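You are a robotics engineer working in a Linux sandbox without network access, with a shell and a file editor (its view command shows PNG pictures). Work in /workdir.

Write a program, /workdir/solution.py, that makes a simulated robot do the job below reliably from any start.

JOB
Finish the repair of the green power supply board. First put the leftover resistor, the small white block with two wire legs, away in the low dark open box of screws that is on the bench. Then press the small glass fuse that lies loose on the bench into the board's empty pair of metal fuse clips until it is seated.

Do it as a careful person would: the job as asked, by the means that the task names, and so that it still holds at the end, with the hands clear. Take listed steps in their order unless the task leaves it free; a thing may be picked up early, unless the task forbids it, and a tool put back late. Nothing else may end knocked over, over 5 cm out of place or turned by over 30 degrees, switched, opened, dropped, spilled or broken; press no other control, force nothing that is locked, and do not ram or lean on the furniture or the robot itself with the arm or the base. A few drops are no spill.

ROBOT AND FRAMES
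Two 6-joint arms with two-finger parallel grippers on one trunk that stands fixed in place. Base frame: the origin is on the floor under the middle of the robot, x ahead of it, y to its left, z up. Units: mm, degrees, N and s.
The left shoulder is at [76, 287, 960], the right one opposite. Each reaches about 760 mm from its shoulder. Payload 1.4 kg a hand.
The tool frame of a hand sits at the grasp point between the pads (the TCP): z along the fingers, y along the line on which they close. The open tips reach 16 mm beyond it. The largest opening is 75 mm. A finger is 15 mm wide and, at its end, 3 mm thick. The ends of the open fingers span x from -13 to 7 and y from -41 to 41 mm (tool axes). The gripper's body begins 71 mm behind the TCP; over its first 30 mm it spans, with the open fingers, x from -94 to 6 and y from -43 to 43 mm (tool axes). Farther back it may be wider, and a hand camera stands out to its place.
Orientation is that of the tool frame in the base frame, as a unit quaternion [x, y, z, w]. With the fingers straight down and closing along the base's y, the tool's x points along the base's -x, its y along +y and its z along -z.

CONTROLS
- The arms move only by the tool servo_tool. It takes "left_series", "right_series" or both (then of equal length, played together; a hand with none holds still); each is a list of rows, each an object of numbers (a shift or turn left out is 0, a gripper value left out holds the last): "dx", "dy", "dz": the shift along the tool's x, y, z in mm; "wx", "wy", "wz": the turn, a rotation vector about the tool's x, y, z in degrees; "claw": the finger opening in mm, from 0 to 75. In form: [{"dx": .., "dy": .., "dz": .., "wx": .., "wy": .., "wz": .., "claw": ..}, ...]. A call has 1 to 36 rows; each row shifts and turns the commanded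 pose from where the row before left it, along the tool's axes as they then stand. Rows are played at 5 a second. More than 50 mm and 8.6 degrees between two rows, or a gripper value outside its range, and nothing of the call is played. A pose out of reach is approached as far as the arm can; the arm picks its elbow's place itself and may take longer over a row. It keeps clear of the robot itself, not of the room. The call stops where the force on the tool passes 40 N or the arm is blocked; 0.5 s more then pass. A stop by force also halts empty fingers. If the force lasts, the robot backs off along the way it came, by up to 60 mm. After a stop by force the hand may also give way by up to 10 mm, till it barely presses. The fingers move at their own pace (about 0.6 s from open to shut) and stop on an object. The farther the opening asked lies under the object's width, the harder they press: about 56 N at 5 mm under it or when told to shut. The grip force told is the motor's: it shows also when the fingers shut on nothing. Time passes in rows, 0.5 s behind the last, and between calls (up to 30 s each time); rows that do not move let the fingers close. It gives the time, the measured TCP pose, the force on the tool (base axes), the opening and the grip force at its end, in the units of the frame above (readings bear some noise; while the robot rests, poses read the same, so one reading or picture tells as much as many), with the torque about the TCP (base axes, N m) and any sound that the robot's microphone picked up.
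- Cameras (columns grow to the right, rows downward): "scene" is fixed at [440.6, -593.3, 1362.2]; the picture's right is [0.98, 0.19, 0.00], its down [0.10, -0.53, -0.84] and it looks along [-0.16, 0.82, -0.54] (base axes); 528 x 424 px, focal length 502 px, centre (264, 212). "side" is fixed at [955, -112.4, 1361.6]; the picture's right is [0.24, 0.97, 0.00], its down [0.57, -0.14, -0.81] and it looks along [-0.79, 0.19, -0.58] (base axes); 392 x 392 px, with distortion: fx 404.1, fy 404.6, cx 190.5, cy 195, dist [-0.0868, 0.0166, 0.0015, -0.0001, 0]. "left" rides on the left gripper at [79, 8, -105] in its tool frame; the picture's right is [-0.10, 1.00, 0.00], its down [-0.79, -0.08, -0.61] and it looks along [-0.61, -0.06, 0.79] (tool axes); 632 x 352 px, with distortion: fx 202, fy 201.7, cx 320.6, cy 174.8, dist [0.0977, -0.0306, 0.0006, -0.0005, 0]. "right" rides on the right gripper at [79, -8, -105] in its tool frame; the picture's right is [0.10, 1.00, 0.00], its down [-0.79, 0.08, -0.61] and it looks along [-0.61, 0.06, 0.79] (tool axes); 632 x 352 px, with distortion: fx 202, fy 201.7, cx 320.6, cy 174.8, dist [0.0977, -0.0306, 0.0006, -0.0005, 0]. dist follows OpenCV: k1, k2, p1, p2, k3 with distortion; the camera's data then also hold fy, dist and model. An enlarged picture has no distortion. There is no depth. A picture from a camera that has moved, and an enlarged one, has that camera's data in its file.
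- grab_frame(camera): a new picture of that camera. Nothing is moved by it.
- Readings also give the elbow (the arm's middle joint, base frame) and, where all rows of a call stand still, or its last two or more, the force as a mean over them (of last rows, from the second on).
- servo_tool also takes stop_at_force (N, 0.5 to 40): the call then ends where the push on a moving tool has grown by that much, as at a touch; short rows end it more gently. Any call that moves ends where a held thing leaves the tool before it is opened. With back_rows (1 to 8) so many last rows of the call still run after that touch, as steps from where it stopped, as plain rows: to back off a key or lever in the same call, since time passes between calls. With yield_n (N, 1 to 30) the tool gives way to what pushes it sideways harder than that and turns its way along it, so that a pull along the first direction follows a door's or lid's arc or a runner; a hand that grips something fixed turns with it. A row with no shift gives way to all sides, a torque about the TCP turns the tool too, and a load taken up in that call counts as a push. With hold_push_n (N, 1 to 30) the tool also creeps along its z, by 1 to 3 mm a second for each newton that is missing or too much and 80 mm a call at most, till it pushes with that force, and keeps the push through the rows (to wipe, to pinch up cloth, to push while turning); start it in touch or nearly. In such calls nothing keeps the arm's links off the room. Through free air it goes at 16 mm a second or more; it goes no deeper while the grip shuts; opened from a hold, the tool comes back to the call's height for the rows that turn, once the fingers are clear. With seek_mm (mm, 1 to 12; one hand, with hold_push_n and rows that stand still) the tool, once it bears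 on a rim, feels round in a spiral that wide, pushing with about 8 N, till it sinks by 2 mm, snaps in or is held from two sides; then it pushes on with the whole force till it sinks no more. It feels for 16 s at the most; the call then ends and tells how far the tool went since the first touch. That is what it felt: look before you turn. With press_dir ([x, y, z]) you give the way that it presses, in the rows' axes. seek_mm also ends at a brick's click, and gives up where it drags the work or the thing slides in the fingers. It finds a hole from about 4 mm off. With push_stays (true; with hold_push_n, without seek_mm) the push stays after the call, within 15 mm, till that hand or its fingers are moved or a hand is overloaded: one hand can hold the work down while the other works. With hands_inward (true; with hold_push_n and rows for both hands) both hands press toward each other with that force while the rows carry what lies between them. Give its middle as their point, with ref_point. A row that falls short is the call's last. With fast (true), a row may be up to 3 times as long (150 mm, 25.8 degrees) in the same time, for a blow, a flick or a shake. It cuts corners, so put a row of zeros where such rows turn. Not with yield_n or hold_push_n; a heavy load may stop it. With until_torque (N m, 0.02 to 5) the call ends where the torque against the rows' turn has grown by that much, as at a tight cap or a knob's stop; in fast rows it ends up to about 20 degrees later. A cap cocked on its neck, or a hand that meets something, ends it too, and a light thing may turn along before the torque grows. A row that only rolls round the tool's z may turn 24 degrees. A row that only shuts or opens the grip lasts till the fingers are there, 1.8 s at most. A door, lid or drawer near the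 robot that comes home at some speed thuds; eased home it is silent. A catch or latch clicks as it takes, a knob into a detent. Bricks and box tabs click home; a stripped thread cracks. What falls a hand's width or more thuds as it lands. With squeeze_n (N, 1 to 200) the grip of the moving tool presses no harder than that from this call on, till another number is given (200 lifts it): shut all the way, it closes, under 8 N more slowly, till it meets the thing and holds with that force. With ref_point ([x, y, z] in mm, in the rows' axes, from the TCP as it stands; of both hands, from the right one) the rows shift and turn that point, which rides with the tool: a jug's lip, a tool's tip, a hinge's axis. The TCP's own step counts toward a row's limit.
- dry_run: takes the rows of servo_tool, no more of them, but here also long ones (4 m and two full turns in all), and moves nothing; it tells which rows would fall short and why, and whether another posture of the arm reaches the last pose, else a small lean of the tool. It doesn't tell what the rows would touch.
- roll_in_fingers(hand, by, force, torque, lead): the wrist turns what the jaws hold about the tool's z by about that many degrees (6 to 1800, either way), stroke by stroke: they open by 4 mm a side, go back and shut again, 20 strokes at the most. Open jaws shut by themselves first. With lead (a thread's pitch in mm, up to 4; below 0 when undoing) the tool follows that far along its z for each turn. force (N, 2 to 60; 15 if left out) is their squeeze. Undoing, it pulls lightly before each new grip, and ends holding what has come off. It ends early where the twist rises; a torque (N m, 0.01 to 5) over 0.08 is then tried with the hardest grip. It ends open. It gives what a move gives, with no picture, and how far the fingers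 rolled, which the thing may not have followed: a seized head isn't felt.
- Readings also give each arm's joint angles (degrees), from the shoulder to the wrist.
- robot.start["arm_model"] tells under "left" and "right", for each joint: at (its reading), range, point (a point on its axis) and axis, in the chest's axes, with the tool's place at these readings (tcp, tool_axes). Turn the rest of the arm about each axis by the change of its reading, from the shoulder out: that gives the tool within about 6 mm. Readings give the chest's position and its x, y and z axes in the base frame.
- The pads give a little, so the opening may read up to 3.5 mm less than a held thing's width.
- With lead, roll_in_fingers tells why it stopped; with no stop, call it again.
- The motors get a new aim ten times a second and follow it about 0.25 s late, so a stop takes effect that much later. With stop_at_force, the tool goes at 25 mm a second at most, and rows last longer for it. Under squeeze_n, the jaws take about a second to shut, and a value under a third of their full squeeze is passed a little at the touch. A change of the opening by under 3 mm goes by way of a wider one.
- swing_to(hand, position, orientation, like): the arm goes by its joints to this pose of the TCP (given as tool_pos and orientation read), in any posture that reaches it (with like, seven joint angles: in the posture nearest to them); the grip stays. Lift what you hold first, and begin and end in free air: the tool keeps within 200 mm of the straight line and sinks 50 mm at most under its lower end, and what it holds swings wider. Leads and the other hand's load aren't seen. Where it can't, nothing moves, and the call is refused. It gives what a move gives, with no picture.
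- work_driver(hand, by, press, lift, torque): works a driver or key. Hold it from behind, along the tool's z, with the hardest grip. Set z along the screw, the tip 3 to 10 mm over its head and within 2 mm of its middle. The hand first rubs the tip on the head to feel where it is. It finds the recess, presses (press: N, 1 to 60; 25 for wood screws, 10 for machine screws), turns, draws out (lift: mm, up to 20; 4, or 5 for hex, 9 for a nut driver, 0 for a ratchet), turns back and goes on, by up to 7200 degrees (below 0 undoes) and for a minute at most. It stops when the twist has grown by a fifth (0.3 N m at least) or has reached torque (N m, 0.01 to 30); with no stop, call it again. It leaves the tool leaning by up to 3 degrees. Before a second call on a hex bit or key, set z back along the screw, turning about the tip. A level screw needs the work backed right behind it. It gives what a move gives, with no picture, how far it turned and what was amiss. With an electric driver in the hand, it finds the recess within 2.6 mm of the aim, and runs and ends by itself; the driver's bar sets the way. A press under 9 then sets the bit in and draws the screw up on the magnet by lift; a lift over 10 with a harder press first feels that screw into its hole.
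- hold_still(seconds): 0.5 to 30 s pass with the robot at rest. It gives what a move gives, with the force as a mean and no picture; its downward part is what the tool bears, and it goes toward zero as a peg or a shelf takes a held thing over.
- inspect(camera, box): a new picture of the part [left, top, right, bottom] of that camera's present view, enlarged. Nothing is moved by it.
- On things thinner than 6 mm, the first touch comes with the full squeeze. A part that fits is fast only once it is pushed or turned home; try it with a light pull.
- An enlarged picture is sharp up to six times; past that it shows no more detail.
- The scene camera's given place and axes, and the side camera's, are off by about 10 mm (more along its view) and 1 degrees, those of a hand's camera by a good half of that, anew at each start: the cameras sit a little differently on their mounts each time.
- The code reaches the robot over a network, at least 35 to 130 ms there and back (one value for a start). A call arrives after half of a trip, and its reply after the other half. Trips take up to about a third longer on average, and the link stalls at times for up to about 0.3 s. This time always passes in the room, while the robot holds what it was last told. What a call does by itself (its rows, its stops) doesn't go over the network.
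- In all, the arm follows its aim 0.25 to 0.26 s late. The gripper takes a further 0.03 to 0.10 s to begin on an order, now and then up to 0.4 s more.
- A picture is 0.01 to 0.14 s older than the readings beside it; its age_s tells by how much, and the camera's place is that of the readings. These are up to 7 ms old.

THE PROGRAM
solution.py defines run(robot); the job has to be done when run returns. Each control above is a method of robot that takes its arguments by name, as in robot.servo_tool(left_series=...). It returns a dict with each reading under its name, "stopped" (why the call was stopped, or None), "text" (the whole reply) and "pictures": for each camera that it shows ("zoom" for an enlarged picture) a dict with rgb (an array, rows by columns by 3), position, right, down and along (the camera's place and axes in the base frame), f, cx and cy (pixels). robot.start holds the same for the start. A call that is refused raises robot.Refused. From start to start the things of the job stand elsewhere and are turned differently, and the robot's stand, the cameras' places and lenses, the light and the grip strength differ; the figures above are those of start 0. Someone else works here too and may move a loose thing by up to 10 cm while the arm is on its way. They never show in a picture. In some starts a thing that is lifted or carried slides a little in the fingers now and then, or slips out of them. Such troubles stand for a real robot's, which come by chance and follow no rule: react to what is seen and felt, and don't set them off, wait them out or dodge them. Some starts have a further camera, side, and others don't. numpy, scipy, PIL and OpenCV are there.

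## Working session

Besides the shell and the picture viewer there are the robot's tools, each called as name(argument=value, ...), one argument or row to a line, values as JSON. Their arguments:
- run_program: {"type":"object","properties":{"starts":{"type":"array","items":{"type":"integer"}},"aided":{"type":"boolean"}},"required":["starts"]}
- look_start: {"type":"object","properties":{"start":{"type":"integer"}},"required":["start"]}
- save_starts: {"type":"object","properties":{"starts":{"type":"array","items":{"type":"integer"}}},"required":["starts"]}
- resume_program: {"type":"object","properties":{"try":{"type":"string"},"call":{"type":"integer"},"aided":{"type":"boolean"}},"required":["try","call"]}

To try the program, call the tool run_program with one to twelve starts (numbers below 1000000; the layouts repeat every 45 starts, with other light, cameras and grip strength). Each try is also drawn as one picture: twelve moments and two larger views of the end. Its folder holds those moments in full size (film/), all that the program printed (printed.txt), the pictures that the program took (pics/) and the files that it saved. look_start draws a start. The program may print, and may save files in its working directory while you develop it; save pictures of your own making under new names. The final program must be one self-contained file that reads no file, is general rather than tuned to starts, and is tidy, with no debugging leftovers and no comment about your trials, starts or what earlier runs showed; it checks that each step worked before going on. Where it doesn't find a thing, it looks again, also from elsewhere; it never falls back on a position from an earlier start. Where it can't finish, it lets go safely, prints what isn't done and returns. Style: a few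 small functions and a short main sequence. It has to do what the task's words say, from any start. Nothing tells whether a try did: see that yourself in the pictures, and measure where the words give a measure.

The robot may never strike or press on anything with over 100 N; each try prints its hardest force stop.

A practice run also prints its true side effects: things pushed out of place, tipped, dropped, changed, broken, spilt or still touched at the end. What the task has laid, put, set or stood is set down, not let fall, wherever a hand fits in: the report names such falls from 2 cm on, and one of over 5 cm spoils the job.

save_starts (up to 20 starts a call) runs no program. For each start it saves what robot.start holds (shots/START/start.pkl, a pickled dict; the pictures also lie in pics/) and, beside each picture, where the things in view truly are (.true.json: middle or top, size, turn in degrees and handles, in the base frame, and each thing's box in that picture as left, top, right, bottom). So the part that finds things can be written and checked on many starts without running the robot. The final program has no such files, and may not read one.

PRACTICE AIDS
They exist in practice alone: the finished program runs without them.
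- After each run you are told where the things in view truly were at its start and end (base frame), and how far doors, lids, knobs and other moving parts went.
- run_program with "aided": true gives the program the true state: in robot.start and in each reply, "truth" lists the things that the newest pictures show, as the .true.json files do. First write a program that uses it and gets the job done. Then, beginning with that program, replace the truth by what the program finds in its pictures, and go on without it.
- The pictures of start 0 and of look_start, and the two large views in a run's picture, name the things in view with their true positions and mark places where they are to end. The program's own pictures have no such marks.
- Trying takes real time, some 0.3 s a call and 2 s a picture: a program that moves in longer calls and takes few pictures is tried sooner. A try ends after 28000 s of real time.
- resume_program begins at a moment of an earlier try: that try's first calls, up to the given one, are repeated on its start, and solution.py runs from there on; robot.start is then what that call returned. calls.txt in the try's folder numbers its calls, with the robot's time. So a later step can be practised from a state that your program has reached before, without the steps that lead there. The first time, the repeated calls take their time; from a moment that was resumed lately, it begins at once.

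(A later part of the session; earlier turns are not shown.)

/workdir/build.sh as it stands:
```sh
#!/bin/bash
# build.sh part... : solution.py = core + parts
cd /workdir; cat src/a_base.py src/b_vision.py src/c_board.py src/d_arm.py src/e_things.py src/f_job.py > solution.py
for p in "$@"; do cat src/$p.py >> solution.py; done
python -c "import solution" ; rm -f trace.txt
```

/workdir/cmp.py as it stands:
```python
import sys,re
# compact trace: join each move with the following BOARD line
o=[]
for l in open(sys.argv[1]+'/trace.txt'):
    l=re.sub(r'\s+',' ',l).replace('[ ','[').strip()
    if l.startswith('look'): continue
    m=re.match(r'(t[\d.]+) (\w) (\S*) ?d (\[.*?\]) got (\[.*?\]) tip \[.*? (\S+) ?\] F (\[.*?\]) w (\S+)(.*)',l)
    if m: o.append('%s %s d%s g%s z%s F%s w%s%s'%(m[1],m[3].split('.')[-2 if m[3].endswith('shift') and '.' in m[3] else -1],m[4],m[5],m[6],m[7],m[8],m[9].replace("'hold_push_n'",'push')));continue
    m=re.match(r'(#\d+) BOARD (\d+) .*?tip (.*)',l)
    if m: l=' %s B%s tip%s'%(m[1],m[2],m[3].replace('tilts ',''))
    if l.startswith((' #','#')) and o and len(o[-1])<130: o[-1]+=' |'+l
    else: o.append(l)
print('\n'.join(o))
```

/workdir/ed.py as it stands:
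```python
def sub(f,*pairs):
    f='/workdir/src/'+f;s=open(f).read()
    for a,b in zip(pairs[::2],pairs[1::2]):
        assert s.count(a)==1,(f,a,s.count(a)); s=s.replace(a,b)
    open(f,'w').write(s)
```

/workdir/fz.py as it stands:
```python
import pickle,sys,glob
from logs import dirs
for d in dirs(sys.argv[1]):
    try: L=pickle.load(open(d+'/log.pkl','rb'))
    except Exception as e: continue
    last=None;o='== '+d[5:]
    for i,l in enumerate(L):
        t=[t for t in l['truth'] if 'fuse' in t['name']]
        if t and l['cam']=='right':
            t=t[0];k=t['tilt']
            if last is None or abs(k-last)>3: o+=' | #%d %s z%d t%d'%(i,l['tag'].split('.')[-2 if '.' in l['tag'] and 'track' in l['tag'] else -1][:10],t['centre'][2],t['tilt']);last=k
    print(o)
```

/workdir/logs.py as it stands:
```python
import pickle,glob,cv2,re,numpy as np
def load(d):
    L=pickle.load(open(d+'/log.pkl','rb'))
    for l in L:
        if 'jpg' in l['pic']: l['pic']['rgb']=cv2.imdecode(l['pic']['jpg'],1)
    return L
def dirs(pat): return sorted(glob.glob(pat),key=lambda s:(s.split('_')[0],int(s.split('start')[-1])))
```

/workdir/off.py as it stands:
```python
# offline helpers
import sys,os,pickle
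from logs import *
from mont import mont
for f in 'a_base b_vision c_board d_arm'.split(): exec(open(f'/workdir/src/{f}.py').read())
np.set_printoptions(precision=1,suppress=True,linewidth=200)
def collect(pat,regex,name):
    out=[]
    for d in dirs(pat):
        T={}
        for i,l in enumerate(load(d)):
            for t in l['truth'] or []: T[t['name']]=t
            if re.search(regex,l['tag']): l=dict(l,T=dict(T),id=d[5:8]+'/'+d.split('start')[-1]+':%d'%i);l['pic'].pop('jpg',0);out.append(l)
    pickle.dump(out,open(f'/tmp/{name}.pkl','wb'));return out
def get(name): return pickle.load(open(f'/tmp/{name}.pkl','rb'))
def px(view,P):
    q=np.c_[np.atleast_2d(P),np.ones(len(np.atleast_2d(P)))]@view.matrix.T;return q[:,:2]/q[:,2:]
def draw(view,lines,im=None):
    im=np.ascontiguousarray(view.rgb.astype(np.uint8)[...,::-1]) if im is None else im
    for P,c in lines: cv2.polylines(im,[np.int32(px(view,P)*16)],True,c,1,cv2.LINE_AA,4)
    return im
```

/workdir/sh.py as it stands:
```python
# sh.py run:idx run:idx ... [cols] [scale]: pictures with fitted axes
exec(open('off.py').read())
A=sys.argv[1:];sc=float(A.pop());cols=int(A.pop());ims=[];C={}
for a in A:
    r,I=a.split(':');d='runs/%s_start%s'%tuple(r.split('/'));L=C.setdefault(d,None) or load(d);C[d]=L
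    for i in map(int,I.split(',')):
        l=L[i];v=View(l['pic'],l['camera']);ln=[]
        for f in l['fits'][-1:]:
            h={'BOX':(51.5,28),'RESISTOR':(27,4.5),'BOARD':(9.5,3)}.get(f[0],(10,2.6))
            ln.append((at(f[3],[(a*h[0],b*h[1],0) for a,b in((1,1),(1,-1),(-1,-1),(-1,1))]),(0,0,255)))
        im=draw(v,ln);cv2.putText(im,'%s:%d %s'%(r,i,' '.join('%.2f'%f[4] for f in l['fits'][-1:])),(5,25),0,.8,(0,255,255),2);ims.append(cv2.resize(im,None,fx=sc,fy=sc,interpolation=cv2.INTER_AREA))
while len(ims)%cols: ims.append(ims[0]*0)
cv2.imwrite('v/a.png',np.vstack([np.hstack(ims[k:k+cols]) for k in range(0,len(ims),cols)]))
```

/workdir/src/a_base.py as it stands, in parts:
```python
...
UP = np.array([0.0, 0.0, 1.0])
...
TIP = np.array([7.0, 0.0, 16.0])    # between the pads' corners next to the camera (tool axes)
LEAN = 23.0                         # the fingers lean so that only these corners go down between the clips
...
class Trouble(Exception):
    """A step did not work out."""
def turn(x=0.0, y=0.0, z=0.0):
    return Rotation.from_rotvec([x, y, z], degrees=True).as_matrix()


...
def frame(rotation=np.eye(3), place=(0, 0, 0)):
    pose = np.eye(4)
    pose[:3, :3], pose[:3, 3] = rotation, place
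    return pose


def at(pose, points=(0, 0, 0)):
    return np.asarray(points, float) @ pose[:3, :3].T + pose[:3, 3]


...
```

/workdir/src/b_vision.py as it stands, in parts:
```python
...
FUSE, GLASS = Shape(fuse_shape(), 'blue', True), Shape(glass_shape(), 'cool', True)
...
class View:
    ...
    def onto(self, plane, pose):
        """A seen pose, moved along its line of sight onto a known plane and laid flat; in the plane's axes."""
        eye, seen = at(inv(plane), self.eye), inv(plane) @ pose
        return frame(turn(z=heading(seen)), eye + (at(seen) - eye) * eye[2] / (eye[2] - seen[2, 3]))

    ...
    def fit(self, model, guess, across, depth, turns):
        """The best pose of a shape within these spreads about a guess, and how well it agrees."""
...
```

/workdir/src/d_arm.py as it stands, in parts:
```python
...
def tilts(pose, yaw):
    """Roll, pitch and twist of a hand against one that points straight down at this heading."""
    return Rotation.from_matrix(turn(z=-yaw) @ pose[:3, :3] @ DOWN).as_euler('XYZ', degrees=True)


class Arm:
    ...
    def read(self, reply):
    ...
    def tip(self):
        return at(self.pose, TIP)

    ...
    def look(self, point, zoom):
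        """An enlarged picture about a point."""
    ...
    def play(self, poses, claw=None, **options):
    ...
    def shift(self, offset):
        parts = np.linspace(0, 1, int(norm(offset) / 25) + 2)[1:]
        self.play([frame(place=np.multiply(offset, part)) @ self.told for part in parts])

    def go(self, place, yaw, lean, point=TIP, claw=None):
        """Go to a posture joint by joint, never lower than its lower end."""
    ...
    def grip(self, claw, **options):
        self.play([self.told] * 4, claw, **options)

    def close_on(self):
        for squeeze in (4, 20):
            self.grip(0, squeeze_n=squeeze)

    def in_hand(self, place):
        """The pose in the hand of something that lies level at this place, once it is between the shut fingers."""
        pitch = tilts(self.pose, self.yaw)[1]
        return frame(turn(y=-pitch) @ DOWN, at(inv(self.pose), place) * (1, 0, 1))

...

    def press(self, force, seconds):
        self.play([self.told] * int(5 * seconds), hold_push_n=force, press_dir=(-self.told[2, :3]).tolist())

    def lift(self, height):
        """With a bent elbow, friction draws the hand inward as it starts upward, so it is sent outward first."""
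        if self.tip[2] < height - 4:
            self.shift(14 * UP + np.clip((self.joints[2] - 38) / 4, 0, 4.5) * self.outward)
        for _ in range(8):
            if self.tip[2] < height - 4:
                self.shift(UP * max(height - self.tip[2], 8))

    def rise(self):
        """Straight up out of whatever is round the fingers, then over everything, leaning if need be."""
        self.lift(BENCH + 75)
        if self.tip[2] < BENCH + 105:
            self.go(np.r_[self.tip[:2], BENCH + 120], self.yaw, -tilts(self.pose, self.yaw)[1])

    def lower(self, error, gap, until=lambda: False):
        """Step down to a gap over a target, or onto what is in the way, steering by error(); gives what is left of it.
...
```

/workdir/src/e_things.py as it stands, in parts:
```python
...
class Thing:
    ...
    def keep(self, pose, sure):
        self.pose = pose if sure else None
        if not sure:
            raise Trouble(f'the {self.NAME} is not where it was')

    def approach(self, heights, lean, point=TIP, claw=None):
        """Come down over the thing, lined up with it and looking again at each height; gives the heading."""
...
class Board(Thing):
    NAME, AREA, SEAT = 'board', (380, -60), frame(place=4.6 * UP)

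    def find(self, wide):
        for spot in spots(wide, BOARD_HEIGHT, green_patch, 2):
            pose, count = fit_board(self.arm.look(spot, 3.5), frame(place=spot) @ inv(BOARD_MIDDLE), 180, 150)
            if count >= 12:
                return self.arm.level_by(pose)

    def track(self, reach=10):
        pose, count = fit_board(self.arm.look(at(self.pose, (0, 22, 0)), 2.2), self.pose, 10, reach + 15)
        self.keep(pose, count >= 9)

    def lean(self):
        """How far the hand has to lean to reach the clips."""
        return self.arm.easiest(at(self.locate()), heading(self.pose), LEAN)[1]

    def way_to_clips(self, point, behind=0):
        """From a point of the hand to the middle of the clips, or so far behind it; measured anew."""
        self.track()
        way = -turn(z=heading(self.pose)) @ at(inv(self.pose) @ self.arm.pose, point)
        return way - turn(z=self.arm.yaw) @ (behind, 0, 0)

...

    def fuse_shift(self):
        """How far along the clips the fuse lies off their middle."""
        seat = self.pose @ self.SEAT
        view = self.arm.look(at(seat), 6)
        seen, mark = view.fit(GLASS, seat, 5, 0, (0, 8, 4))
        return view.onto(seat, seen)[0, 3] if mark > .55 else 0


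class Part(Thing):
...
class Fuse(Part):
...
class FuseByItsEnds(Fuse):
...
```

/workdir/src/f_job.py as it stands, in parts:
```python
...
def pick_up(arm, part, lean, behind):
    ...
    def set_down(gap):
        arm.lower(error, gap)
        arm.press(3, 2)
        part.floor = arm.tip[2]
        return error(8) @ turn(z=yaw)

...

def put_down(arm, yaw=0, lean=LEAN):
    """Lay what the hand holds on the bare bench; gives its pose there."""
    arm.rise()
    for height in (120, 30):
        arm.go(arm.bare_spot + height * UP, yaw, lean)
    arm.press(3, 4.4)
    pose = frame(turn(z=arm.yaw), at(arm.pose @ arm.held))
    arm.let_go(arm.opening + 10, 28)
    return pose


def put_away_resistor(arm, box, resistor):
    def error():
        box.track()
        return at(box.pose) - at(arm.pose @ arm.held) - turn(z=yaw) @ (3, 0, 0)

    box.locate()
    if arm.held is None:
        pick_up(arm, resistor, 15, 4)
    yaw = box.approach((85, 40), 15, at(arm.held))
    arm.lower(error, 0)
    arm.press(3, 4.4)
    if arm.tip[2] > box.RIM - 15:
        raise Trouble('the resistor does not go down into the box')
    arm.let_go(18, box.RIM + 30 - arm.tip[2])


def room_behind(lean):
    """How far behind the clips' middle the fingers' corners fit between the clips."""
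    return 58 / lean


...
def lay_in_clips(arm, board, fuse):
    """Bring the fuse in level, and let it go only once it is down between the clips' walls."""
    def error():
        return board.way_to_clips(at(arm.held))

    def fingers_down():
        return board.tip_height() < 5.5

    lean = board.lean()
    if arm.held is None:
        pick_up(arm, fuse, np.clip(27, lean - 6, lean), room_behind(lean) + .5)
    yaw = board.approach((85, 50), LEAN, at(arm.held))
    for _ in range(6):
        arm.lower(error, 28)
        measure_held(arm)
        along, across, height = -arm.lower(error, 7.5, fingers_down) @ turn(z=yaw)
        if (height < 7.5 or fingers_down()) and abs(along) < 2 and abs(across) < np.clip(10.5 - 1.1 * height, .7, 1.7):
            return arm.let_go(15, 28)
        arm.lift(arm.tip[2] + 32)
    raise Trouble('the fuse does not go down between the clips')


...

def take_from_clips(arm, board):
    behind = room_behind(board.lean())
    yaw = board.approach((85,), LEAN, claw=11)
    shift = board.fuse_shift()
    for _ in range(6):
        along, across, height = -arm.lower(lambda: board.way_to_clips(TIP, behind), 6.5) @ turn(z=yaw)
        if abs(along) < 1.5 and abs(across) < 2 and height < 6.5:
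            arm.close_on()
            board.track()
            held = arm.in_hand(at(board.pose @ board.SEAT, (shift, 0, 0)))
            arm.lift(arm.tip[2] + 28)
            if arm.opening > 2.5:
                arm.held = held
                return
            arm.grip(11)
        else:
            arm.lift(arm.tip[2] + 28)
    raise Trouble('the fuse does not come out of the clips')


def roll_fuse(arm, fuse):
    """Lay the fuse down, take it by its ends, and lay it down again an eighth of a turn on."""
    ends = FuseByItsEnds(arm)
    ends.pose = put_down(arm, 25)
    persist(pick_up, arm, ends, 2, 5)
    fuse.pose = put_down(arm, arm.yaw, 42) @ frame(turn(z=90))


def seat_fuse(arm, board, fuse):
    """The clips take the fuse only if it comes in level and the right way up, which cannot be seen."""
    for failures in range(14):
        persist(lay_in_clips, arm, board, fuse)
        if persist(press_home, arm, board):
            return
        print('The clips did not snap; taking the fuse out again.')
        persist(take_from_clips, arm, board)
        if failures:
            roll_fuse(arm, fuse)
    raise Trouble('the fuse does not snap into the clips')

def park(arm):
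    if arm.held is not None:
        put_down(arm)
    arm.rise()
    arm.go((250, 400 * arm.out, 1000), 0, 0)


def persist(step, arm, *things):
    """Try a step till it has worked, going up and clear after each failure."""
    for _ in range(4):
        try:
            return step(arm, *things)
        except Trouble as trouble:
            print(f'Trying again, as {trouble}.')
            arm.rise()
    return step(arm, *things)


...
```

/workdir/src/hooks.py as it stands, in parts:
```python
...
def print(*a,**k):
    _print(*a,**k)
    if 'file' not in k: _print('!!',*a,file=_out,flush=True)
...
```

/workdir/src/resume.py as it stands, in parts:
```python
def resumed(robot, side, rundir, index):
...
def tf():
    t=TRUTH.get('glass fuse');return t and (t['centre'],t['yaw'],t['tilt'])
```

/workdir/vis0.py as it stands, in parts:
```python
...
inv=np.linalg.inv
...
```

View /workdir/v/a.png

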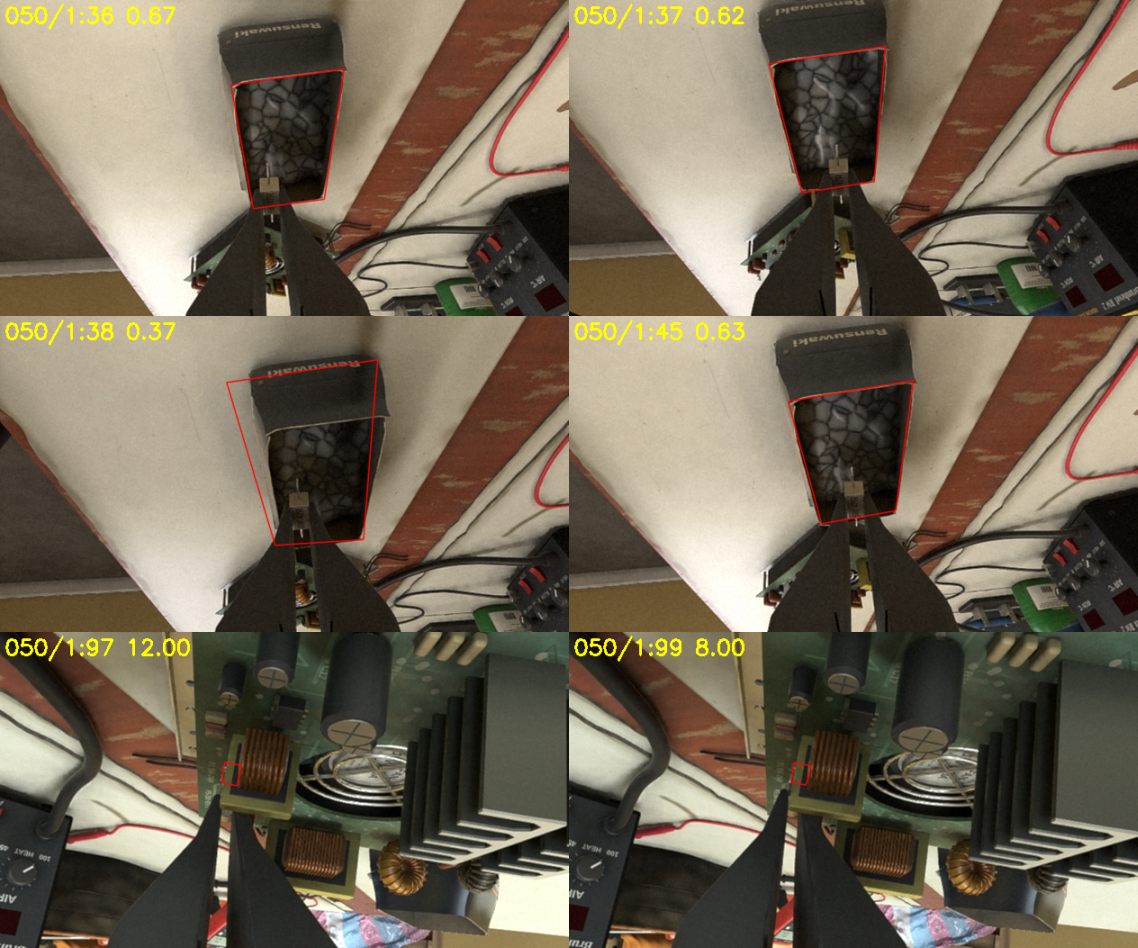

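```bash
cd /workdir; python - <<'EOF'
import ed
ed.sub('d_arm.py',
'''    def press(self, force, seconds):
        self.play([self.told] * int(5 * seconds), hold_push_n=force, press_dir=(-self.told[2, :3]).tolist())
''','''    def touch_down(self, seconds):
        """Creep down to a touch, then unload the soft joints, so that the fingers can move without dragging."""
        self.play([self.told] * int(5 * seconds), hold_push_n=3, press_dir=(-self.told[2, :3]).tolist())
        self.shift(7.5 * UP)
''')
ed.sub('e_things.py',
'''        self.keep(pose, count >= 9)
''','''        self.keep(pose, count >= (7 if norm(at(pose) - at(self.pose)) < 4 else 9))
''',
'''
    def fuse_shift(self):
        """How far along the clips the fuse lies off their middle."""
        seat = self.pose @ self.SEAT
        view = self.arm.look(at(seat), 6)
        seen, mark = view.fit(GLASS, seat, 5, 0, (0, 8, 4))
        return view.onto(seat, seen)[0, 3] if mark > .55 else 0
''','',
"NAME, AREA, SEAT = 'board', (380, -60), frame(place=4.6 * UP)","NAME, AREA = 'board', (380, -60)")
ed.sub('f_job.py',
'''        arm.press(3, 2)
''','''        arm.touch_down(2)
''',
'''def put_down(arm, yaw=0, lean=LEAN):
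    """Lay what the hand holds on the bare bench; gives its pose there."""
    arm.rise()
    for height in (120, 30):
        arm.go(arm.bare_spot + height * UP, yaw, lean)
    arm.press(3, 4.4)
''','''def put_down(arm, yaw=25, pitch=0):
    """Lay what the hand holds on the bare bench, level or pitched; gives its pose there."""
    arm.rise()
    for height in (120, 30):
        arm.go(arm.bare_spot + height * UP, yaw, pitch - tilts(inv(arm.held), 0)[1])
    arm.touch_down(4.4)
''',
'''    arm.lower(error, 0)
    arm.press(3, 4.4)
''','''    arm.lower(error, 0)
    arm.touch_down(4.4)
''',
'''    for _ in range(6):
        arm.lower(error, 28)''','''    for _ in range(4):
        arm.lower(error, 28)''',
'''        arm.lift(arm.tip[2] + 32)
    raise''','''        arm.lift(arm.tip[2] + 32)
    fuse.pose = put_down(arm)
    raise''')
s=open('src/f_job.py').read()
a=s.index('def take_from_clips');b=s.index('def park')
s=s[:a]+'''def take_from_clips(arm, board):
    behind = room_behind(board.lean())
    yaw = board.approach((85, 50), LEAN, claw=11)
    for _ in range(3):
        along, across, height = -arm.lower(lambda: board.way_to_clips(TIP, behind), 4.5) @ turn(z=yaw)
        if abs(along) < 1.8 and abs(across) < 2 and height < 5.5:
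            arm.close_on()
        arm.lift(arm.tip[2] + 28)
        if 2.5 < arm.opening < 6:
            arm.held = arm.in_hand(arm.tip + turn(z=yaw) @ (behind, 0, 1))
            return
        arm.grip(11)
    raise Trouble('the fuse does not come out of the clips')


def roll_fuse(arm, fuse):
    """Take the fuse by its ends and lay it down again an eighth of a turn on."""
    ends = FuseByItsEnds(arm)
    ends.pose = fuse.pose
    persist(pick_up, arm, ends, 2, 5)
    fuse.pose = put_down(arm, arm.yaw, 40) @ frame(turn(z=90))


def seat_fuse(arm, board, fuse):
    """The clips take the fuse only if it comes in level and the right way up, which cannot be seen."""
    for failures in range(18):
        persist(lay_in_clips, arm, board, fuse)
        if persist(press_home, arm, board):
            return
        print('The clips did not snap; taking the fuse out again.')
        persist(take_from_clips, arm, board)
        fuse.pose = put_down(arm)
        if failures:
            roll_fuse(arm, fuse)
    raise Trouble('the fuse does not snap into the clips')


'''+s[b:]
open('src/f_job.py','w').write(s)
EOF
grep -n -E " 23[6-9]\.[0-9]| 240\.[0-9]" runs/050_start0/calls.txt
cat > src/x9.py <<'EOF'

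def _run(robot):
    A,B=resumed(robot,'right','050_start0',153);A.held=None;F=Fuse(A)
    def show(k,p=None): A.look(A.tip if p is None else p,3);print(k,tf(),TRUTH['power supply board']['centre'],A.reply['clock'])
    show('start')
    for k in range(9):
        persist(take_from_clips,A,B);show('taken')
        F.pose=put_down(A);show('put',at(F.pose))
        roll_fuse(A,F);show('rolled',at(F.pose))
        persist(lay_in_clips,A,B,F);show('laid',at(B.pose))
        s=persist(press_home,A,B);show('pressed %s'%s,at(B.pose))
        if s: break
    park(A)
EOF
./build.sh hooks resume x9
```

```text
344:344 236.6 s servo_tool
345:345 237.4 s servo_tool
346:346 238.3 s servo_tool
347:347 239.1 s servo_tool
348:348 240.2 s servo_tool
```

resume_program(
  try="050_start0",
  call=347,
  aided=true,
)

```text
start 0: the program ran to its end; ended at 1184 s after 1357 calls; force stops 0; side effects: none; picture: runs/052_start0/film.png
truly, at the start (base frame, mm): power resistor middle [359.0, 149.0, 784.0], turned 105.0 degrees; box of wood screws middle [457.0, 226.0, 806.0], turned -160.0 degrees; power supply board middle [459.0, -29.0, 813.0], turned 40.0 degrees; fan rotor middle [455.0, -25.0, 797.0], turned to -0.0 degrees (shut 0.0, open 360.0); glass fuse middle [440.0, -180.0, 783.0], turned -90.0 degrees; board wire middle [563.0, -7.0, 792.0]; board wire middle [565.0, -16.0, 792.0]
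truly, at the end (base frame, mm): box of wood screws middle [457.0, 226.0, 806.0], turned -160.0 degrees; power supply board middle [439.0, -44.0, 813.0], turned 34.0 degrees; fan rotor middle [436.0, -39.0, 797.0], turned to -0.9 degrees (shut 0.0, open 360.0); glass fuse middle [502.0, -108.0, 783.0], turned 5.0 degrees; board wire middle [547.0, -41.0, 792.0]; board wire middle [546.0, -31.0, 792.0]; air gun hose middle [727.0, -106.0, 811.0]; iron cord middle [752.0, -211.0, 788.0]; right bench drawer middle [531.0, -375.0, 666.0], slid to 0.0 (shut 0.0, open 300.0); air heat knob middle [816.0, 36.0, 848.0], turned to 0.0 degrees (shut 0.0, open 270.0); air flow knob middle [834.0, -11.0, 848.0], turned to 135.0 degrees (shut 0.0, open 270.0); air switch middle [836.0, 11.0, 809.0], turned to -12.0 degrees (shut -12.0, open 12.0); iron heat knob middle [851.0, -58.0, 848.0], turned to 0.0 degrees (shut 0.0, open 270.0); iron switch middle [850.0, -26.0, 809.0], turned to -12.0 degrees (shut -12.0, open 12.0); left bench drawer middle [531.0, 335.0, 666.0], slid to 0.0 (shut 0.0, open 300.0)
truly, parts that move: fan rotor turns from 0 (shut) to 360 (open) degrees: -0 at the start, -0.9 to -0 on the way, -0.9 at the end; right bench drawer slides from 0 (shut) to 300 (open) mm: 0 at the start, 0 to 0 on the way, 0 at the end; iron heat knob turns from 0 (shut) to 270 (open) degrees: 0 at the start, 0 to 0 on the way, 0 at the end; air flow knob turns from 0 (shut) to 270 (open) degrees: 135 at the start, 135 to 135 on the way, 135 at the end; iron switch turns from -12 (shut) to 12 (open) degrees: -12 at the start, -12 to -12 on the way, -12 at the end; air heat knob turns from 0 (shut) to 270 (open) degrees: 0 at the start, 0 to 0 on the way, 0 at the end; air switch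 turns from -12 (shut) to 12 (open) degrees: -12 at the start, -12 to -12 on the way, -12 at the end; alcohol spray bottle trigger turns from 0 (shut) to 20 (open) degrees: -0 at the start, -0 to -0 on the way, -0 at the end
is now the measured one.
taken ([501.0, -50.0, 841.0], -142.0, 136) [456.0, -29.0, 813.0] 283.9
put ([456.0, -420.0, 783.0], -153.0, 135) [456.0, -29.0, 813.0] 299.0
rolled ([440.0, -429.0, 783.0], -154.0, 180) [456.0, -29.0, 813.0] 370.9
laid ([495.0, -54.0, 819.0], -141.0, 180) [456.0, -29.0, 813.0] 435.8
pressed False ([495.0, -54.0, 819.0], -141.0, 180) [456.0, -29.0, 813.0] 466.6
taken ([494.0, -55.0, 839.0], -143.0, 177) [453.0, -32.0, 813.0] 488.1
put ([448.0, -424.0, 783.0], -154.0, 180) [453.0, -32.0, 813.0] 503.8
rolled ([442.0, -431.0, 783.0], -155.0, 135) [453.0, -32.0, 813.0] 560.3
laid ([492.0, -58.0, 819.0], -143.0, 135) [453.0, -32.0, 813.0] 627.3
pressed False ([493.0, -58.0, 819.0], -143.0, 135) [453.0, -32.0, 813.0] 661.7
taken ([492.0, -58.0, 840.0], -145.0, 130) [452.0, -33.0, 813.0] 682.4
put ([449.0, -423.0, 783.0], -154.0, 135) [452.0, -33.0, 813.0] 697.4
rolled ([442.0, -431.0, 783.0], -153.0, 90) [452.0, -33.0, 813.0] 753.9
laid ([490.0, -60.0, 819.0], -143.0, 135) [452.0, -33.0, 813.0] 818.7
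pressed False ([492.0, -58.0, 819.0], -144.0, 135) [452.0, -33.0, 813.0] 850.9
taken ([492.0, -58.0, 843.0], -143.0, 136) [452.0, -33.0, 813.0] 871.7
put ([453.0, -422.0, 783.0], -153.0, 135) [452.0, -33.0, 813.0] 886.4
rolled ([443.0, -430.0, 783.0], -154.0, 90) [452.0, -33.0, 813.0] 942.7
laid ([490.0, -59.0, 819.0], -143.0, 90) [452.0, -33.0, 813.0] 1008.5
pressed False ([491.0, -59.0, 819.0], -143.0, 90) [452.0, -33.0, 813.0] 1040.5
Trying again, as stopped in row 1 (right hand): the held thing left the tool; the commanded pose is now the measured one.
Trying again, as stopped in row 1 (right hand): the held thing left the tool; the commanded pose is now the measured one.
Trying again, as stopped in row 1 (right hand): the held thing left the tool; the commanded pose is now the measured one.
Trying again, as the fuse does not come out of the clips.
~~~~~^^^^^^^^^^^^^^^^^^^^^^^^^^^^^^^^^^^^^^^^^^^^^^^^^^^^^^^^^^^^^^^^^^^^^
  File "solution.py", line 438, in shift
    self.play([frame(place=np.multiply(offset, part)) @ self.told for part in parts])
    ~~~~~~~~~^^^^^^^^^^^^^^^^^^^^^^^^^^^^^^^^^^^^^^^^^^^^^^^^^^^^^^^^^^^^^^^^^^^^^^^^
  File "solution.py", line 879, in play
    try: _play(self,poses,claw,**o)
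         ~~~~~^^^^^^^^^^^^^^^^^^^^^
  File "solution.py", line 434, in play
    raise Trouble(reply['stopped'])
<run_path>.Trouble: stopped in row 1 (right hand): the held thing left the tool; the commanded pose is now the measured one
```

```bash
cd /workdir; python cmp.py runs/052_start0 > v/t0.txt; grep -n -B1 -A3 "squeeze_n': 4" v/t0.txt | sed -E 's/F\[[^ ]* [^ ]* +([^]]*)\]/F\1/; s/ yaw [-0-9.]* moved \[[^]]*\]//' | awk '/ B[0-9]+ tip/{p=5} p>0{print; p--}' | cut -c1-200 | head -70; grep -n "^!!" v/t0.txt | head -4
```

```text
14-t255.1 lower d[0.2 0. -3. ] g[0.5 0.3 -2.6] z822.1 F1.5 w10.7 | #13 B20 tip[-2.2 0. 2.2] [-1. -22.7 -0.1]
15:t256.9 grip d[0. 0. 0.] g[0.3 -0.1 -1.1] z820.8 F1.8 w6.5 {'squeeze_n': 4}
16-t258.3 grip d[0. 0. 0.] g[0. 0.1 -0.1] z820.7 F1.5 w6.1 {'squeeze_n': 20}
17-t259.1 lift d[3.9 2.3 14. ] g[-0.8 -1. 3. ] z823.7 F-2.3 w6.1
18-t260.2 lift d[0. 0. 25.] g[-0.1 -0.1 17.6] z841.3 F1.1 w0.0 STOP stopped in row 1 (right hand): the held thing left the tool; the commanded pose is now the measured one stopped in row 1 (right hand
35-t277.9 lower d[-0.1 -0.5 -3. ] g[-0.7 -0.9 -4. ] z822.7 F1.9 w11.1 | #28 B20 tip[-3. 0.6 2.9] [-1.2 -24. 0.1]
36:t279.8 grip d[0. 0. 0.] g[0.5 -0.2 0. ] z822.5 F3.2 w6.3 {'squeeze_n': 4}
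37-t281.1 grip d[0. 0. 0.] g[0.3 -0.1 -0.1] z822.4 F2.9 w6.1 {'squeeze_n': 20}
38-t282.4 lift d[3.9 2.3 14. ] g[2.2 0.4 9.7] z832.1 F-0.1 w4.1
39-t283.2 lift d[0. 0. 18.3] g[-1.1 -0.9 9.8] z841.9 F-1.9 w4.1
218-t482.6 lower d[-0.3 -0.4 -3. ] g[-0.6 -0.1 -2.5] z822.7 F2.5 w11.1 | #145 B22 tip[-2.6 0.2 2.7] [-1.2 -23.7 -0.1]
219:t484.7 grip d[0. 0. 0.] g[1.5 -0.6 -1.7] z820.6 F2.  w6.5 {'squeeze_n': 4}
220-t486.0 grip d[0. 0. 0.] g[-0.2 0.5 0.2] z820.8 F0.9 w6.1 {'squeeze_n': 20}
221-t486.8 lift d[3.9 2.3 14. ] g[-2.3 -1.5 3.4] z824.2 F-2.3 w6.1
222-t488.1 lift d[0. 0. 24.6] g[1.1 0.6 21. ] z845.2 F-2.  w4.1
391-t676.4 lower d[-0.5 -0.3 -3. ] g[-0.8 -0.6 -2.6] z823.6 F2.5 w11.1 | #256 B21 tip[-2.5 0.1 3.7] [-1. -23.5 0.1]
392:t678.2 grip d[0. 0. 0.] g[0.2 0.1 -1.7] z821.6 F1.9 w6.3 {'squeeze_n': 4}
393-t679.6 grip d[0. 0. 0.] g[0.1 -0.2 -0.1] z821.5 F1.4 w6.1 {'squeeze_n': 20}
394-t680.8 lift d[3.9 2.3 14. ] g[0.7 0.1 10.4] z831.9 F-0.5 w4.1
395-t681.6 lift d[0. 0. 17.6] g[-1. 0.2 9.7] z841.6 F-2.5 w4.1
561-t865.5 lower d[-0.1 0.1 -3. ] g[-0.1 -0. -3.2] z823.8 F1.9 w10.7 | #365 B22 tip[-2.5 -0.2 3.8] [-1.3 -24.3 -0.2]
562:t868.0 grip d[0. 0. 0.] g[0.3 -0.5 -0.3] z823.5 F4.1 w4.8 {'squeeze_n': 4}
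563-t869.4 grip d[0. 0. 0.] g[-0.2 0.2 -0.1] z823.4 F2.3 w4.2 {'squeeze_n': 20}
564-t870.1 lift d[3.9 2.2 14. ] g[2.2 1.4 10.1] z833.5 F-1.  w4.2
565-t870.9 lift d[0. 0. 17.9] g[-0.5 -0.8 11.2] z844.7 F-1.7 w4.2
730-t1056.3 lower d[0.6 0. -3. ] g[0.7 -0.2 -3.4] z821.4 F0.4 w11.1 | #472 B22 tip[-2.7 0.5 1.5] [-1.3 -23.8 -0.2]
731:t1058.1 grip d[0. 0. 0.] g[0.2 -0.6 0. ] z821.4 F2.9 w6.1 {'squeeze_n': 4}
732-t1059.5 grip d[0. 0. 0.] g[0. 0. 0.] z821.4 F2.7 w6.1 {'squeeze_n': 20}
733-t1060.2 lift d[3.9 2.2 14. ] g[-1.4 -0.9 2.6] z824. F-3.2 w6.1
734-t1061.2 lift d[0. 0. 25.4] g[-3.2 -2.6 9.6] z833.7 F-6.2 w6.1
751-t1079.3 lower d[-0.2 -0.4 -3. ] g[0.6 -0.5 -2.6] z822.8 F1.8 w11.1 | #487 B21 tip[-2. 0.4 2.7] [-1.5 -24.2 -0.5]
752:t1081.2 grip d[0. 0. 0.] g[0.1 -0.7 -0.9] z821.6 F1.8 w6.3 {'squeeze_n': 4}
753-t1082.6 grip d[0. 0. 0.] g[0. 0. 0.1] z821.7 F2.4 w6.1 {'squeeze_n': 20}
754-t1083.7 lift d[3.9 2.3 14. ] g[1.1 1.6 8.2] z829.9 F0.4 w0.0 STOP stopped in row 1 (right hand): the held thing left the tool; the commanded pose is now the measured one stopped in row 1 (right ha
755-!! Trying again, as stopped in row 1 (right hand): the held thing left the tool; the commanded pose is now the measured one.
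771-t1100.5 lower d[-0. 0.5 -3. ] g[-0.6 0.2 -3.8] z823.8 F1.9 w11.1 | #500 B21 tip[-3.4 -0.6 4. ] [-1.1 -23.6 0.3]
772:t1102.4 grip d[0. 0. 0.] g[0.1 -0.2 -0.2] z823.3 F2.1 w6.3 {'squeeze_n': 4}
773-t1103.7 grip d[0. 0. 0.] g[0. 0. 0.] z823.3 F1.7 w6.1 {'squeeze_n': 20}
774-t1104.5 lift d[3.9 2.3 14. ] g[-2. -1.3 4.1] z827.4 F-2.6 w6.1
775-t1105.7 lift d[0. 0. 23.9] g[-1.1 1.3 14.3] z841.7 F0.2 w0.0 STOP stopped in row 1 (right hand): the held thing left the tool; the commanded pose is now the measured one stopped in row 1 (right ha
791-t1122.0 lower d[-0.1 0.1 -3. ] g[0.2 -0.6 -2.8] z823.4 F1.9 w11.1 | #514 B21 tip[-2.8 -0.3 3.6] [-0.9 -24. 0.1]
792:t1123.8 grip d[0. 0. 0.] g[0. 0.2 -0.7] z822.5 F1.2 w0.0 {'squeeze_n': 4}
793-t1125.2 grip d[0. 0. 0.] g[0. -0.1 -0.1] z822.4 F1.8 w0.0 {'squeeze_n': 20}
794-t1126.0 lift d[3.9 2.2 14. ] g[1.2 0.9 8.7] z831.1 F-1.9 w0.0
795-t1126.7 lift d[0. 0. 19.3] g[-1.4 -0.2 9.6] z840.7 F-2.6 w0.0
807-t1139.5 lower d[0.2 0.2 -3. ] g[0.8 0.5 -2.1] z824.2 F2.4 w11.1 | #525 B20 tip[-1.8 -0.2 4.4] [-0.9 -24.2 0.1]
808:t1141.6 grip d[0. 0. 0.] g[-0.5 -0.2 -0.6] z823.5 F0.5 w0.0 {'squeeze_n': 4}
809-t1142.9 grip d[0. 0. 0.] g[0. 0. -0.1] z823.4 F1.4 w0.0 {'squeeze_n': 20}
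810-t1143.7 lift d[3.9 2.2 14. ] g[1.3 0.9 8.6] z832. F-0.5 w0.0
811-t1144.5 lift d[0. 0. 19.4] g[-2.2 -2.2 8.7] z840.7 F-2.3 w0.0
824-t1158.4 lower d[-0.3 -0.1 -3. ] g[0.1 -0.2 -2.2] z824.1 F1.6 w11.1 | #537 B20 tip[-1.6 -0.1 4. ] [-0.9 -24.1 0.1]
825:t1160.4 grip d[0. 0. 0.] g[-0. -0.1 -0.7] z823. F1.7 w0.0 {'squeeze_n': 4}
826-t1161.8 grip d[0. 0. 0.] g[-0.1 0. -0.1] z822.9 F2.  w0.0 {'squeeze_n': 20}
827-t1162.5 lift d[3.9 2.2 14. ] g[0.5 0.3 7.5] z830.4 F-1.1 w0.0
828-t1163.3 lift d[0. 0. 20.5] g[-1.7 -1.7 10.1] z840.5 F-3.2 w0.0
844-t1179.8 lower d[0.2 -0.3 -3. ] g[-0. -0.5 -3.5] z822.8 F1.3 w11.1 | #550 B20 tip[-2.7 0.6 3.2] [-1. -23.5 -0. ]
845:t1181.8 grip d[0. 0. 0.] g[0.4 -0.3 -0.4] z822.4 F1.5 w6.3 {'squeeze_n': 4}
846-t1183.2 grip d[0. 0. 0.] g[-0.1 0.2 -0.1] z822.3 F2.9 w6.1 {'squeeze_n': 20}
847-t1184.3 lift d[3.9 2.2 14. ] g[1.8 1.2 9.2] z831.5 F-0.2 w0.0 STOP stopped in row 1 (right hand): the held thing left the tool; the commanded pose is now the measured one stopped in row 1 (right h
848-!! ~~~~~^^^^^^^^^^^^^^^^^^^^^^^^^^^^^^^^^^^^^^^^^^^^^^^^^^^^^^^^^^^^^^^^^^^^^
1:!! start ([501.0, -51.0, 819.0], -140.0, 90) [459.0, -29.0, 813.0] 240.1
19:!! Trying again, as stopped in row 1 (right hand): the held thing left the tool; the commanded pose is now the measured one.
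41:!! taken ([501.0, -50.0, 841.0], -142.0, 136) [456.0, -29.0, 813.0] 283.9
51:!! put ([456.0, -420.0, 783.0], -153.0, 135) [456.0, -29.0, 813.0] 299.0
```

```bash
cd /workdir; python fz.py 'runs/052_*' | tr '|' '\n' | sed -n 1,40p | tr '\n' '|'; echo; python fz.py 'runs/036_start16'; python cmp.py runs/036_start16 | sed -E 's/F\[[^ ]* [^ ]* +([^]]*)\]/F\1/; s/ yaw [-0-9.]* moved \[[^]]*\]//' | grep -A9 '#7[7-9] B' | cut -c1-170 | head -24
```

```text
== 052_start0 | #0 show_r z819 t90 | #14 approach z819 t135 | #67 show_r z783 t180 | #173 show_r z783 t135 | #257 show_r z840 t130 | #258 show_r z783 t135 | #285 show_r z783 t90 | #310 approach z904 t133 | #393 show_r z783 t90 | #501 approach z783 t45|
== 036_start16 | #42 search_r z783 t0 | #71 approach z906 t4 | #94 press_home z819 t45
t128.4 lower d[-0.4 -0.2 -3.3] g[-2.1 -1.1 -5.4] z852.9 F2.2 w4.2 | #77 B23 tip[3.5 -1.2 33.1] [-0.8 -22.4 -0.1] fuse [0.6 -1.2 35.6] [0.1 -1.1]
t129.5 lower d[0.8 0.2 -3. ] g[0.9 0. -2.9] z850. F1.  w4.2 | #78 B23 tip[2.7 -0.6 30.2] [-0.8 -22.5 -0.1] fuse [-0.1 -0.6 32.8] [0.1 -1. ]
t130.6 lower d[0.3 -0.2 -3. ] g[0.7 0.7 -0.8] z849.1 F1.6 w4.2 | #79 B23 tip[1.8 0.2 29.3] [-0.9 -22.6 -0.1] fuse [-1. 0.2 31.9] [0.1 -0.9]
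t131.7 lower d[-0.3 -0.6 -3. ] g[-0.8 -1. -4.7] z844.2 F2.7 w4.2 | #80 B23 tip[2.7 -0.6 24.2] [-0.9 -22.5 -0.1] fuse [-0.1 -0.7 26.8] [0.1 -1. ]
#81 GLASS 0.67 [437.5 14.2 847.6] tool [2.4 0. 14. ] | #82 B22 tip[2.8 -0.6 24.3] [-0.8 -22.5 -0. ] fuse [-0.4 -0.7 28. ] [0.1 -1. ]
t133.3 lower d[0.4 -0.4 -5.1] g[0.4 -0.6 -3.7] z840.3 F0.7 w4.2 | #83 B21 tip[2.7 -0.7 20.4] [-0.9 -22.5 -0.1] fuse [-0.5 -0.7 24.1] [0.1 -0.9]
t134.4 lower d[0.3 -0.4 -4.2] g[-0.3 0.2 -5. ] z835.1 F2.8 w4.2 | #84 B22 tip[2.5 -0.4 15.7] [-0.9 -22.6 -0. ] fuse [-0.7 -0.5 19.4] [0.1 -0.9]
t135.4 lower d[0.2 -0.5 -3. ] g[0.7 -0.3 -3.7] z831.7 F2.2 w4.2 | #85 B20 tip[2.3 -0.2 12.2] [-0.9 -22.5 -0. ] fuse [-0.8 -0.3 15.9] [0. -1.]
t136.6 lower d[0. -0.5 -3. ] g[0.2 -0.8 -2.1] z829.8 F1.5 w4.2 | #86 B19 tip[2.2 -0.2 10. ] [-0.9 -22.5 -0.1] fuse [-1. -0.3 13.8] [0.1 -1. ]
t137.7 lower d[0. -0.6 -3. ] g[-0.7 -1.5 -3.6] z826.2 F2.1 w4.2 | #87 B18 tip[3.4 -1. 6.7] [-0.8 -22.4 0. ] fuse [0.2 -1.1 10.4] [0. -1.1]
t138.8 lower d[0.6 -0.1 -3. ] g[0.7 0.6 -1.8] z824.6 F2.3 w4.2 | #88 B18 tip[2.3 -0.2 4.9] [-1. -22.6 -0.1] fuse [-0.8 -0.3 8.7] [0.1 -0.9]
t139.8 lower d[0. -0.5 -3. ] g[-0. -0.3 -0.4] z823.8 F4.2 w4.2 | #89 B19 tip[2.5 0. 4.3] [-0.9 -22.6 0.1] fuse [-0.7 -0.1 8. ] [-0.1 -0.9]
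```

```bash
cd /workdir; python cmp.py runs/036_start16 | sed -E 's/F\[[^ ]* [^ ]* +([^]]*)\]/F\1/; s/ yaw [-0-9.]* moved \[[^]]*\]//' | grep -A12 '#89 B' | cut -c1-170; grep -E "look (8[7-9]|9[0-5]) " runs/036_start16/trace.txt | sed -E "s/ +/ /g; s/\[[^]]*\] [0-9.]+ \[.*(\(' fuse'[^)]*\)).*/\1/"; echo; grep -B6 -A6 -m1 "#309 " v/t0.txt | cut -c1-180; python sh.py 052/0:308,309 036/16:93,94 2 0.9
```

```text
t139.8 lower d[0. -0.5 -3. ] g[-0. -0.3 -0.4] z823.8 F4.2 w4.2 | #89 B19 tip[2.5 0. 4.3] [-0.9 -22.6 0.1] fuse [-0.7 -0.1 8. ] [-0.1 -0.9]
t141.0 lower d[-0.1 -0.4 -3. ] g[-0.7 0.3 -0.5] z823.3 F7.4 w4.2 | #90 B18 tip[2.2 -0.1 4.1] [-1.1 -22.7 -0.1] fuse [-0.9 -0.2 7.9] [0.1 -0.8]
t142.1 lower d[-0. -0.6 -3. ] g[0.2 -0.8 -0.3] z823.3 F7.2 w4.4 | #91 B18 tip[2.3 -0.1 4.2] [-1.1 -22.7 -0.1] fuse [-0.8 -0.2 8. ] [0.1 -0.8]
t143.2 lower d[-0. -0.5 -3. ] g[-0.3 -0.3 -0.4] z823.1 F7.9 w4.4 | #92 B18 tip[2.4 -0. 4.2] [-1.1 -22.9 -0. ] fuse [-0.7 -0.1 8. ] [0. -0.6]
t144.3 lower d[-0. -0.4 -3. ] g[-0.3 -0.5 -0.2] z822.8 F10.7 w4.4 | #93 B18 tip[2.2 -0.1 4. ] [-1.4 -23.2 -0.1] fuse [-0.9 -0.2 7.8] [0.1 -0.3]
t146.4 grip d[0. 0. 0.] g[3.5 0.2 -2.8] z820. F6.  w15.4
t147.2 lift d[3.5 2.8 14. ] g[-0.6 -0.9 0.5] z820.5 F0.  w15.4
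t148.2 lift d[0. 0. 27.5] g[-4.1 -3.2 12.1] z832.7 F-2.3 w15.4
t148.9 lift d[0. 0. 15.4] g[-0.6 -0.8 15. ] z847.7 F-2.2 w15.4
t150.8 grip d[0. 0. 0.] g[0. -0.3 1.2] z848.9 F-2.3 w0.0 | #95 B23 tip[7.4 -1.2 28.4] [0.1 -20.9 -0.3]
t151.9 lower d[1.5 2.6 -3.8] g[3. 3.4 4.5] z853.3 F-0.9 w0.0 | #96 B23 tip[3.2 2.2 33.4] [-0.6 -21.6 -0.3]
t153.1 lower d[-1.2 0.8 -5.1] g[1. 2.4 -0.4] z853.1 F2.5 w0.0 | #97 B22 tip[1.7 3.8 32.4] [-0.8 -22.1 -0.2]
t154.3 lower d[-2.3 0.2 -4.8] g[-1.6 -0.1 -4.3] z847.9 F1.5 w0.0 | #98 B22 tip[2.6 2.8 28. ] [-0.8 -22. -0.3]
 look 87 lay_in_clips.lower.track_r (' fuse', [441.0, 9.0, 824.0], -103.0, 3)
 look 88 lay_in_clips.lower.track_r (' fuse', [442.0, 10.0, 822.0], -104.0, 3)
 look 89 lay_in_clips.lower.track_r (' fuse', [442.0, 10.0, 822.0], -104.0, 3)
 look 90 lay_in_clips.lower.track_r (' fuse', [442.0, 10.0, 822.0], -104.0, 3)
 look 91 lay_in_clips.lower.track_r (' fuse', [442.0, 10.0, 822.0], -104.0, 3)
 look 92 lay_in_clips.lower.track_r (' fuse', [442.0, 10.0, 822.0], -104.0, 3)
 look 93 lay_in_clips.lower.track_r (' fuse', [442.0, 10.0, 822.0], -104.0, 3)
 look 94 seat_fuse.press_home_r (' fuse', [443.0, 9.0, 819.0], -103.0, 45)
 look 95 press_home.lower.track_r (' fuse', [443.0, 9.0, 819.0], -103.0, 45)

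t780.0 lower d[0.2 0.1 -3. ] g[1.1 0.2 -0.6] z796.2 F[-1. 0. 3.3] w13.9 |#304 GLASS 0.56 [449.8 -430.3 777.5] yaw 25.2 moved [9.8 7. -8.9] tool [1.2 2.1 38.6]
t780.9 lower d[-0.7 0.4 -3. ] g[-0.7 0.2 -2.2] z793.8 F[-2.8 0.8 2.1] w13.9 |#305 GLASS 0.55 [452.1 -429.3 775.7] yaw 24.3 moved [12.5 7.3 -10.7] tool [-1.9 1.6 39.2]
t781.8 lower d[-0.3 0.1 -3. ] g[-0.5 -0.3 -3. ] z790.5 F[0.1 0.5 1.3] w13.9 |#306 GLASS 0.58 [451.8 -430. 776.3] yaw 25.0 moved [12.3 7.1 -10.1] tool [-3.3 1.2 35.7]
t782.6 lower d[-0.1 0. -3. ] g[0.2 -0.3 -2.5] z787.8 F[-0.8 -0.2 2. ] w13.9 |#307 GLASS 0.62 [446.2 -433.1 780.7] yaw 23.9 moved [6.7 4.5 -5.7] tool [-0.1 1. 26.7]
t783.5 lower d[-0.4 0.1 -3. ] g[-0.9 0. -3.5] z784.2 F[-4.1 1.6 1.3] w13.9 |#308 GLASS 0.69 [444. -435. 782.5] yaw 25.6 moved [4.9 2.4 -3.9] tool [-0.3 -0.2 21. ]
t786.1 touch_down d[0. 0. 0.] g[0.9 0.1 -1.2] z783. F[-1.3 -0.4 6.5] w13.9 {push: 3}
t786.9 touch_down d[0. 0. 7.5] g[-0.2 0.2 0.7] z783.7 F[1.1 -2.2 2.2] w13.9 |#309 GLASS 0.67 [451.8 -429.6 777.2] yaw 25.6 moved [13. 8.5 -9.2] tool [-6.4 1. 28.6]
t789.0 grip d[0. 0. 0.] g[0.2 1. -0. ] z783.5 F[1.7 -1. 2.9] w4.8 {'squeeze_n': 4}
t790.3 grip d[0. 0. 0.] g[-0.1 0.2 -0.1] z783.4 F[0.5 0.4 2.7] w4.2 {'squeeze_n': 20}
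t791.1 lift d[4.2 -1.5 14. ] g[-0.6 0.5 5.2] z788.6 F[-2.2 1. -3.6] w4.2
t791.8 lift d[0. 0. 20.1] g[0.7 0.7 18.4] z807. F[-2.8 1.8 -2.2] w4.2
t792.7 lift d[4.2 -1.5 14. ] g[4.6 -2.1 14.6] z821.6 F[-0.8 0.3 -1.1] w4.2
t793.6 lift d[0. 0. 33.4] g[-0.5 0.2 32.8] z854.4 F[0.5 -0.3 -2.3] w4.2
```

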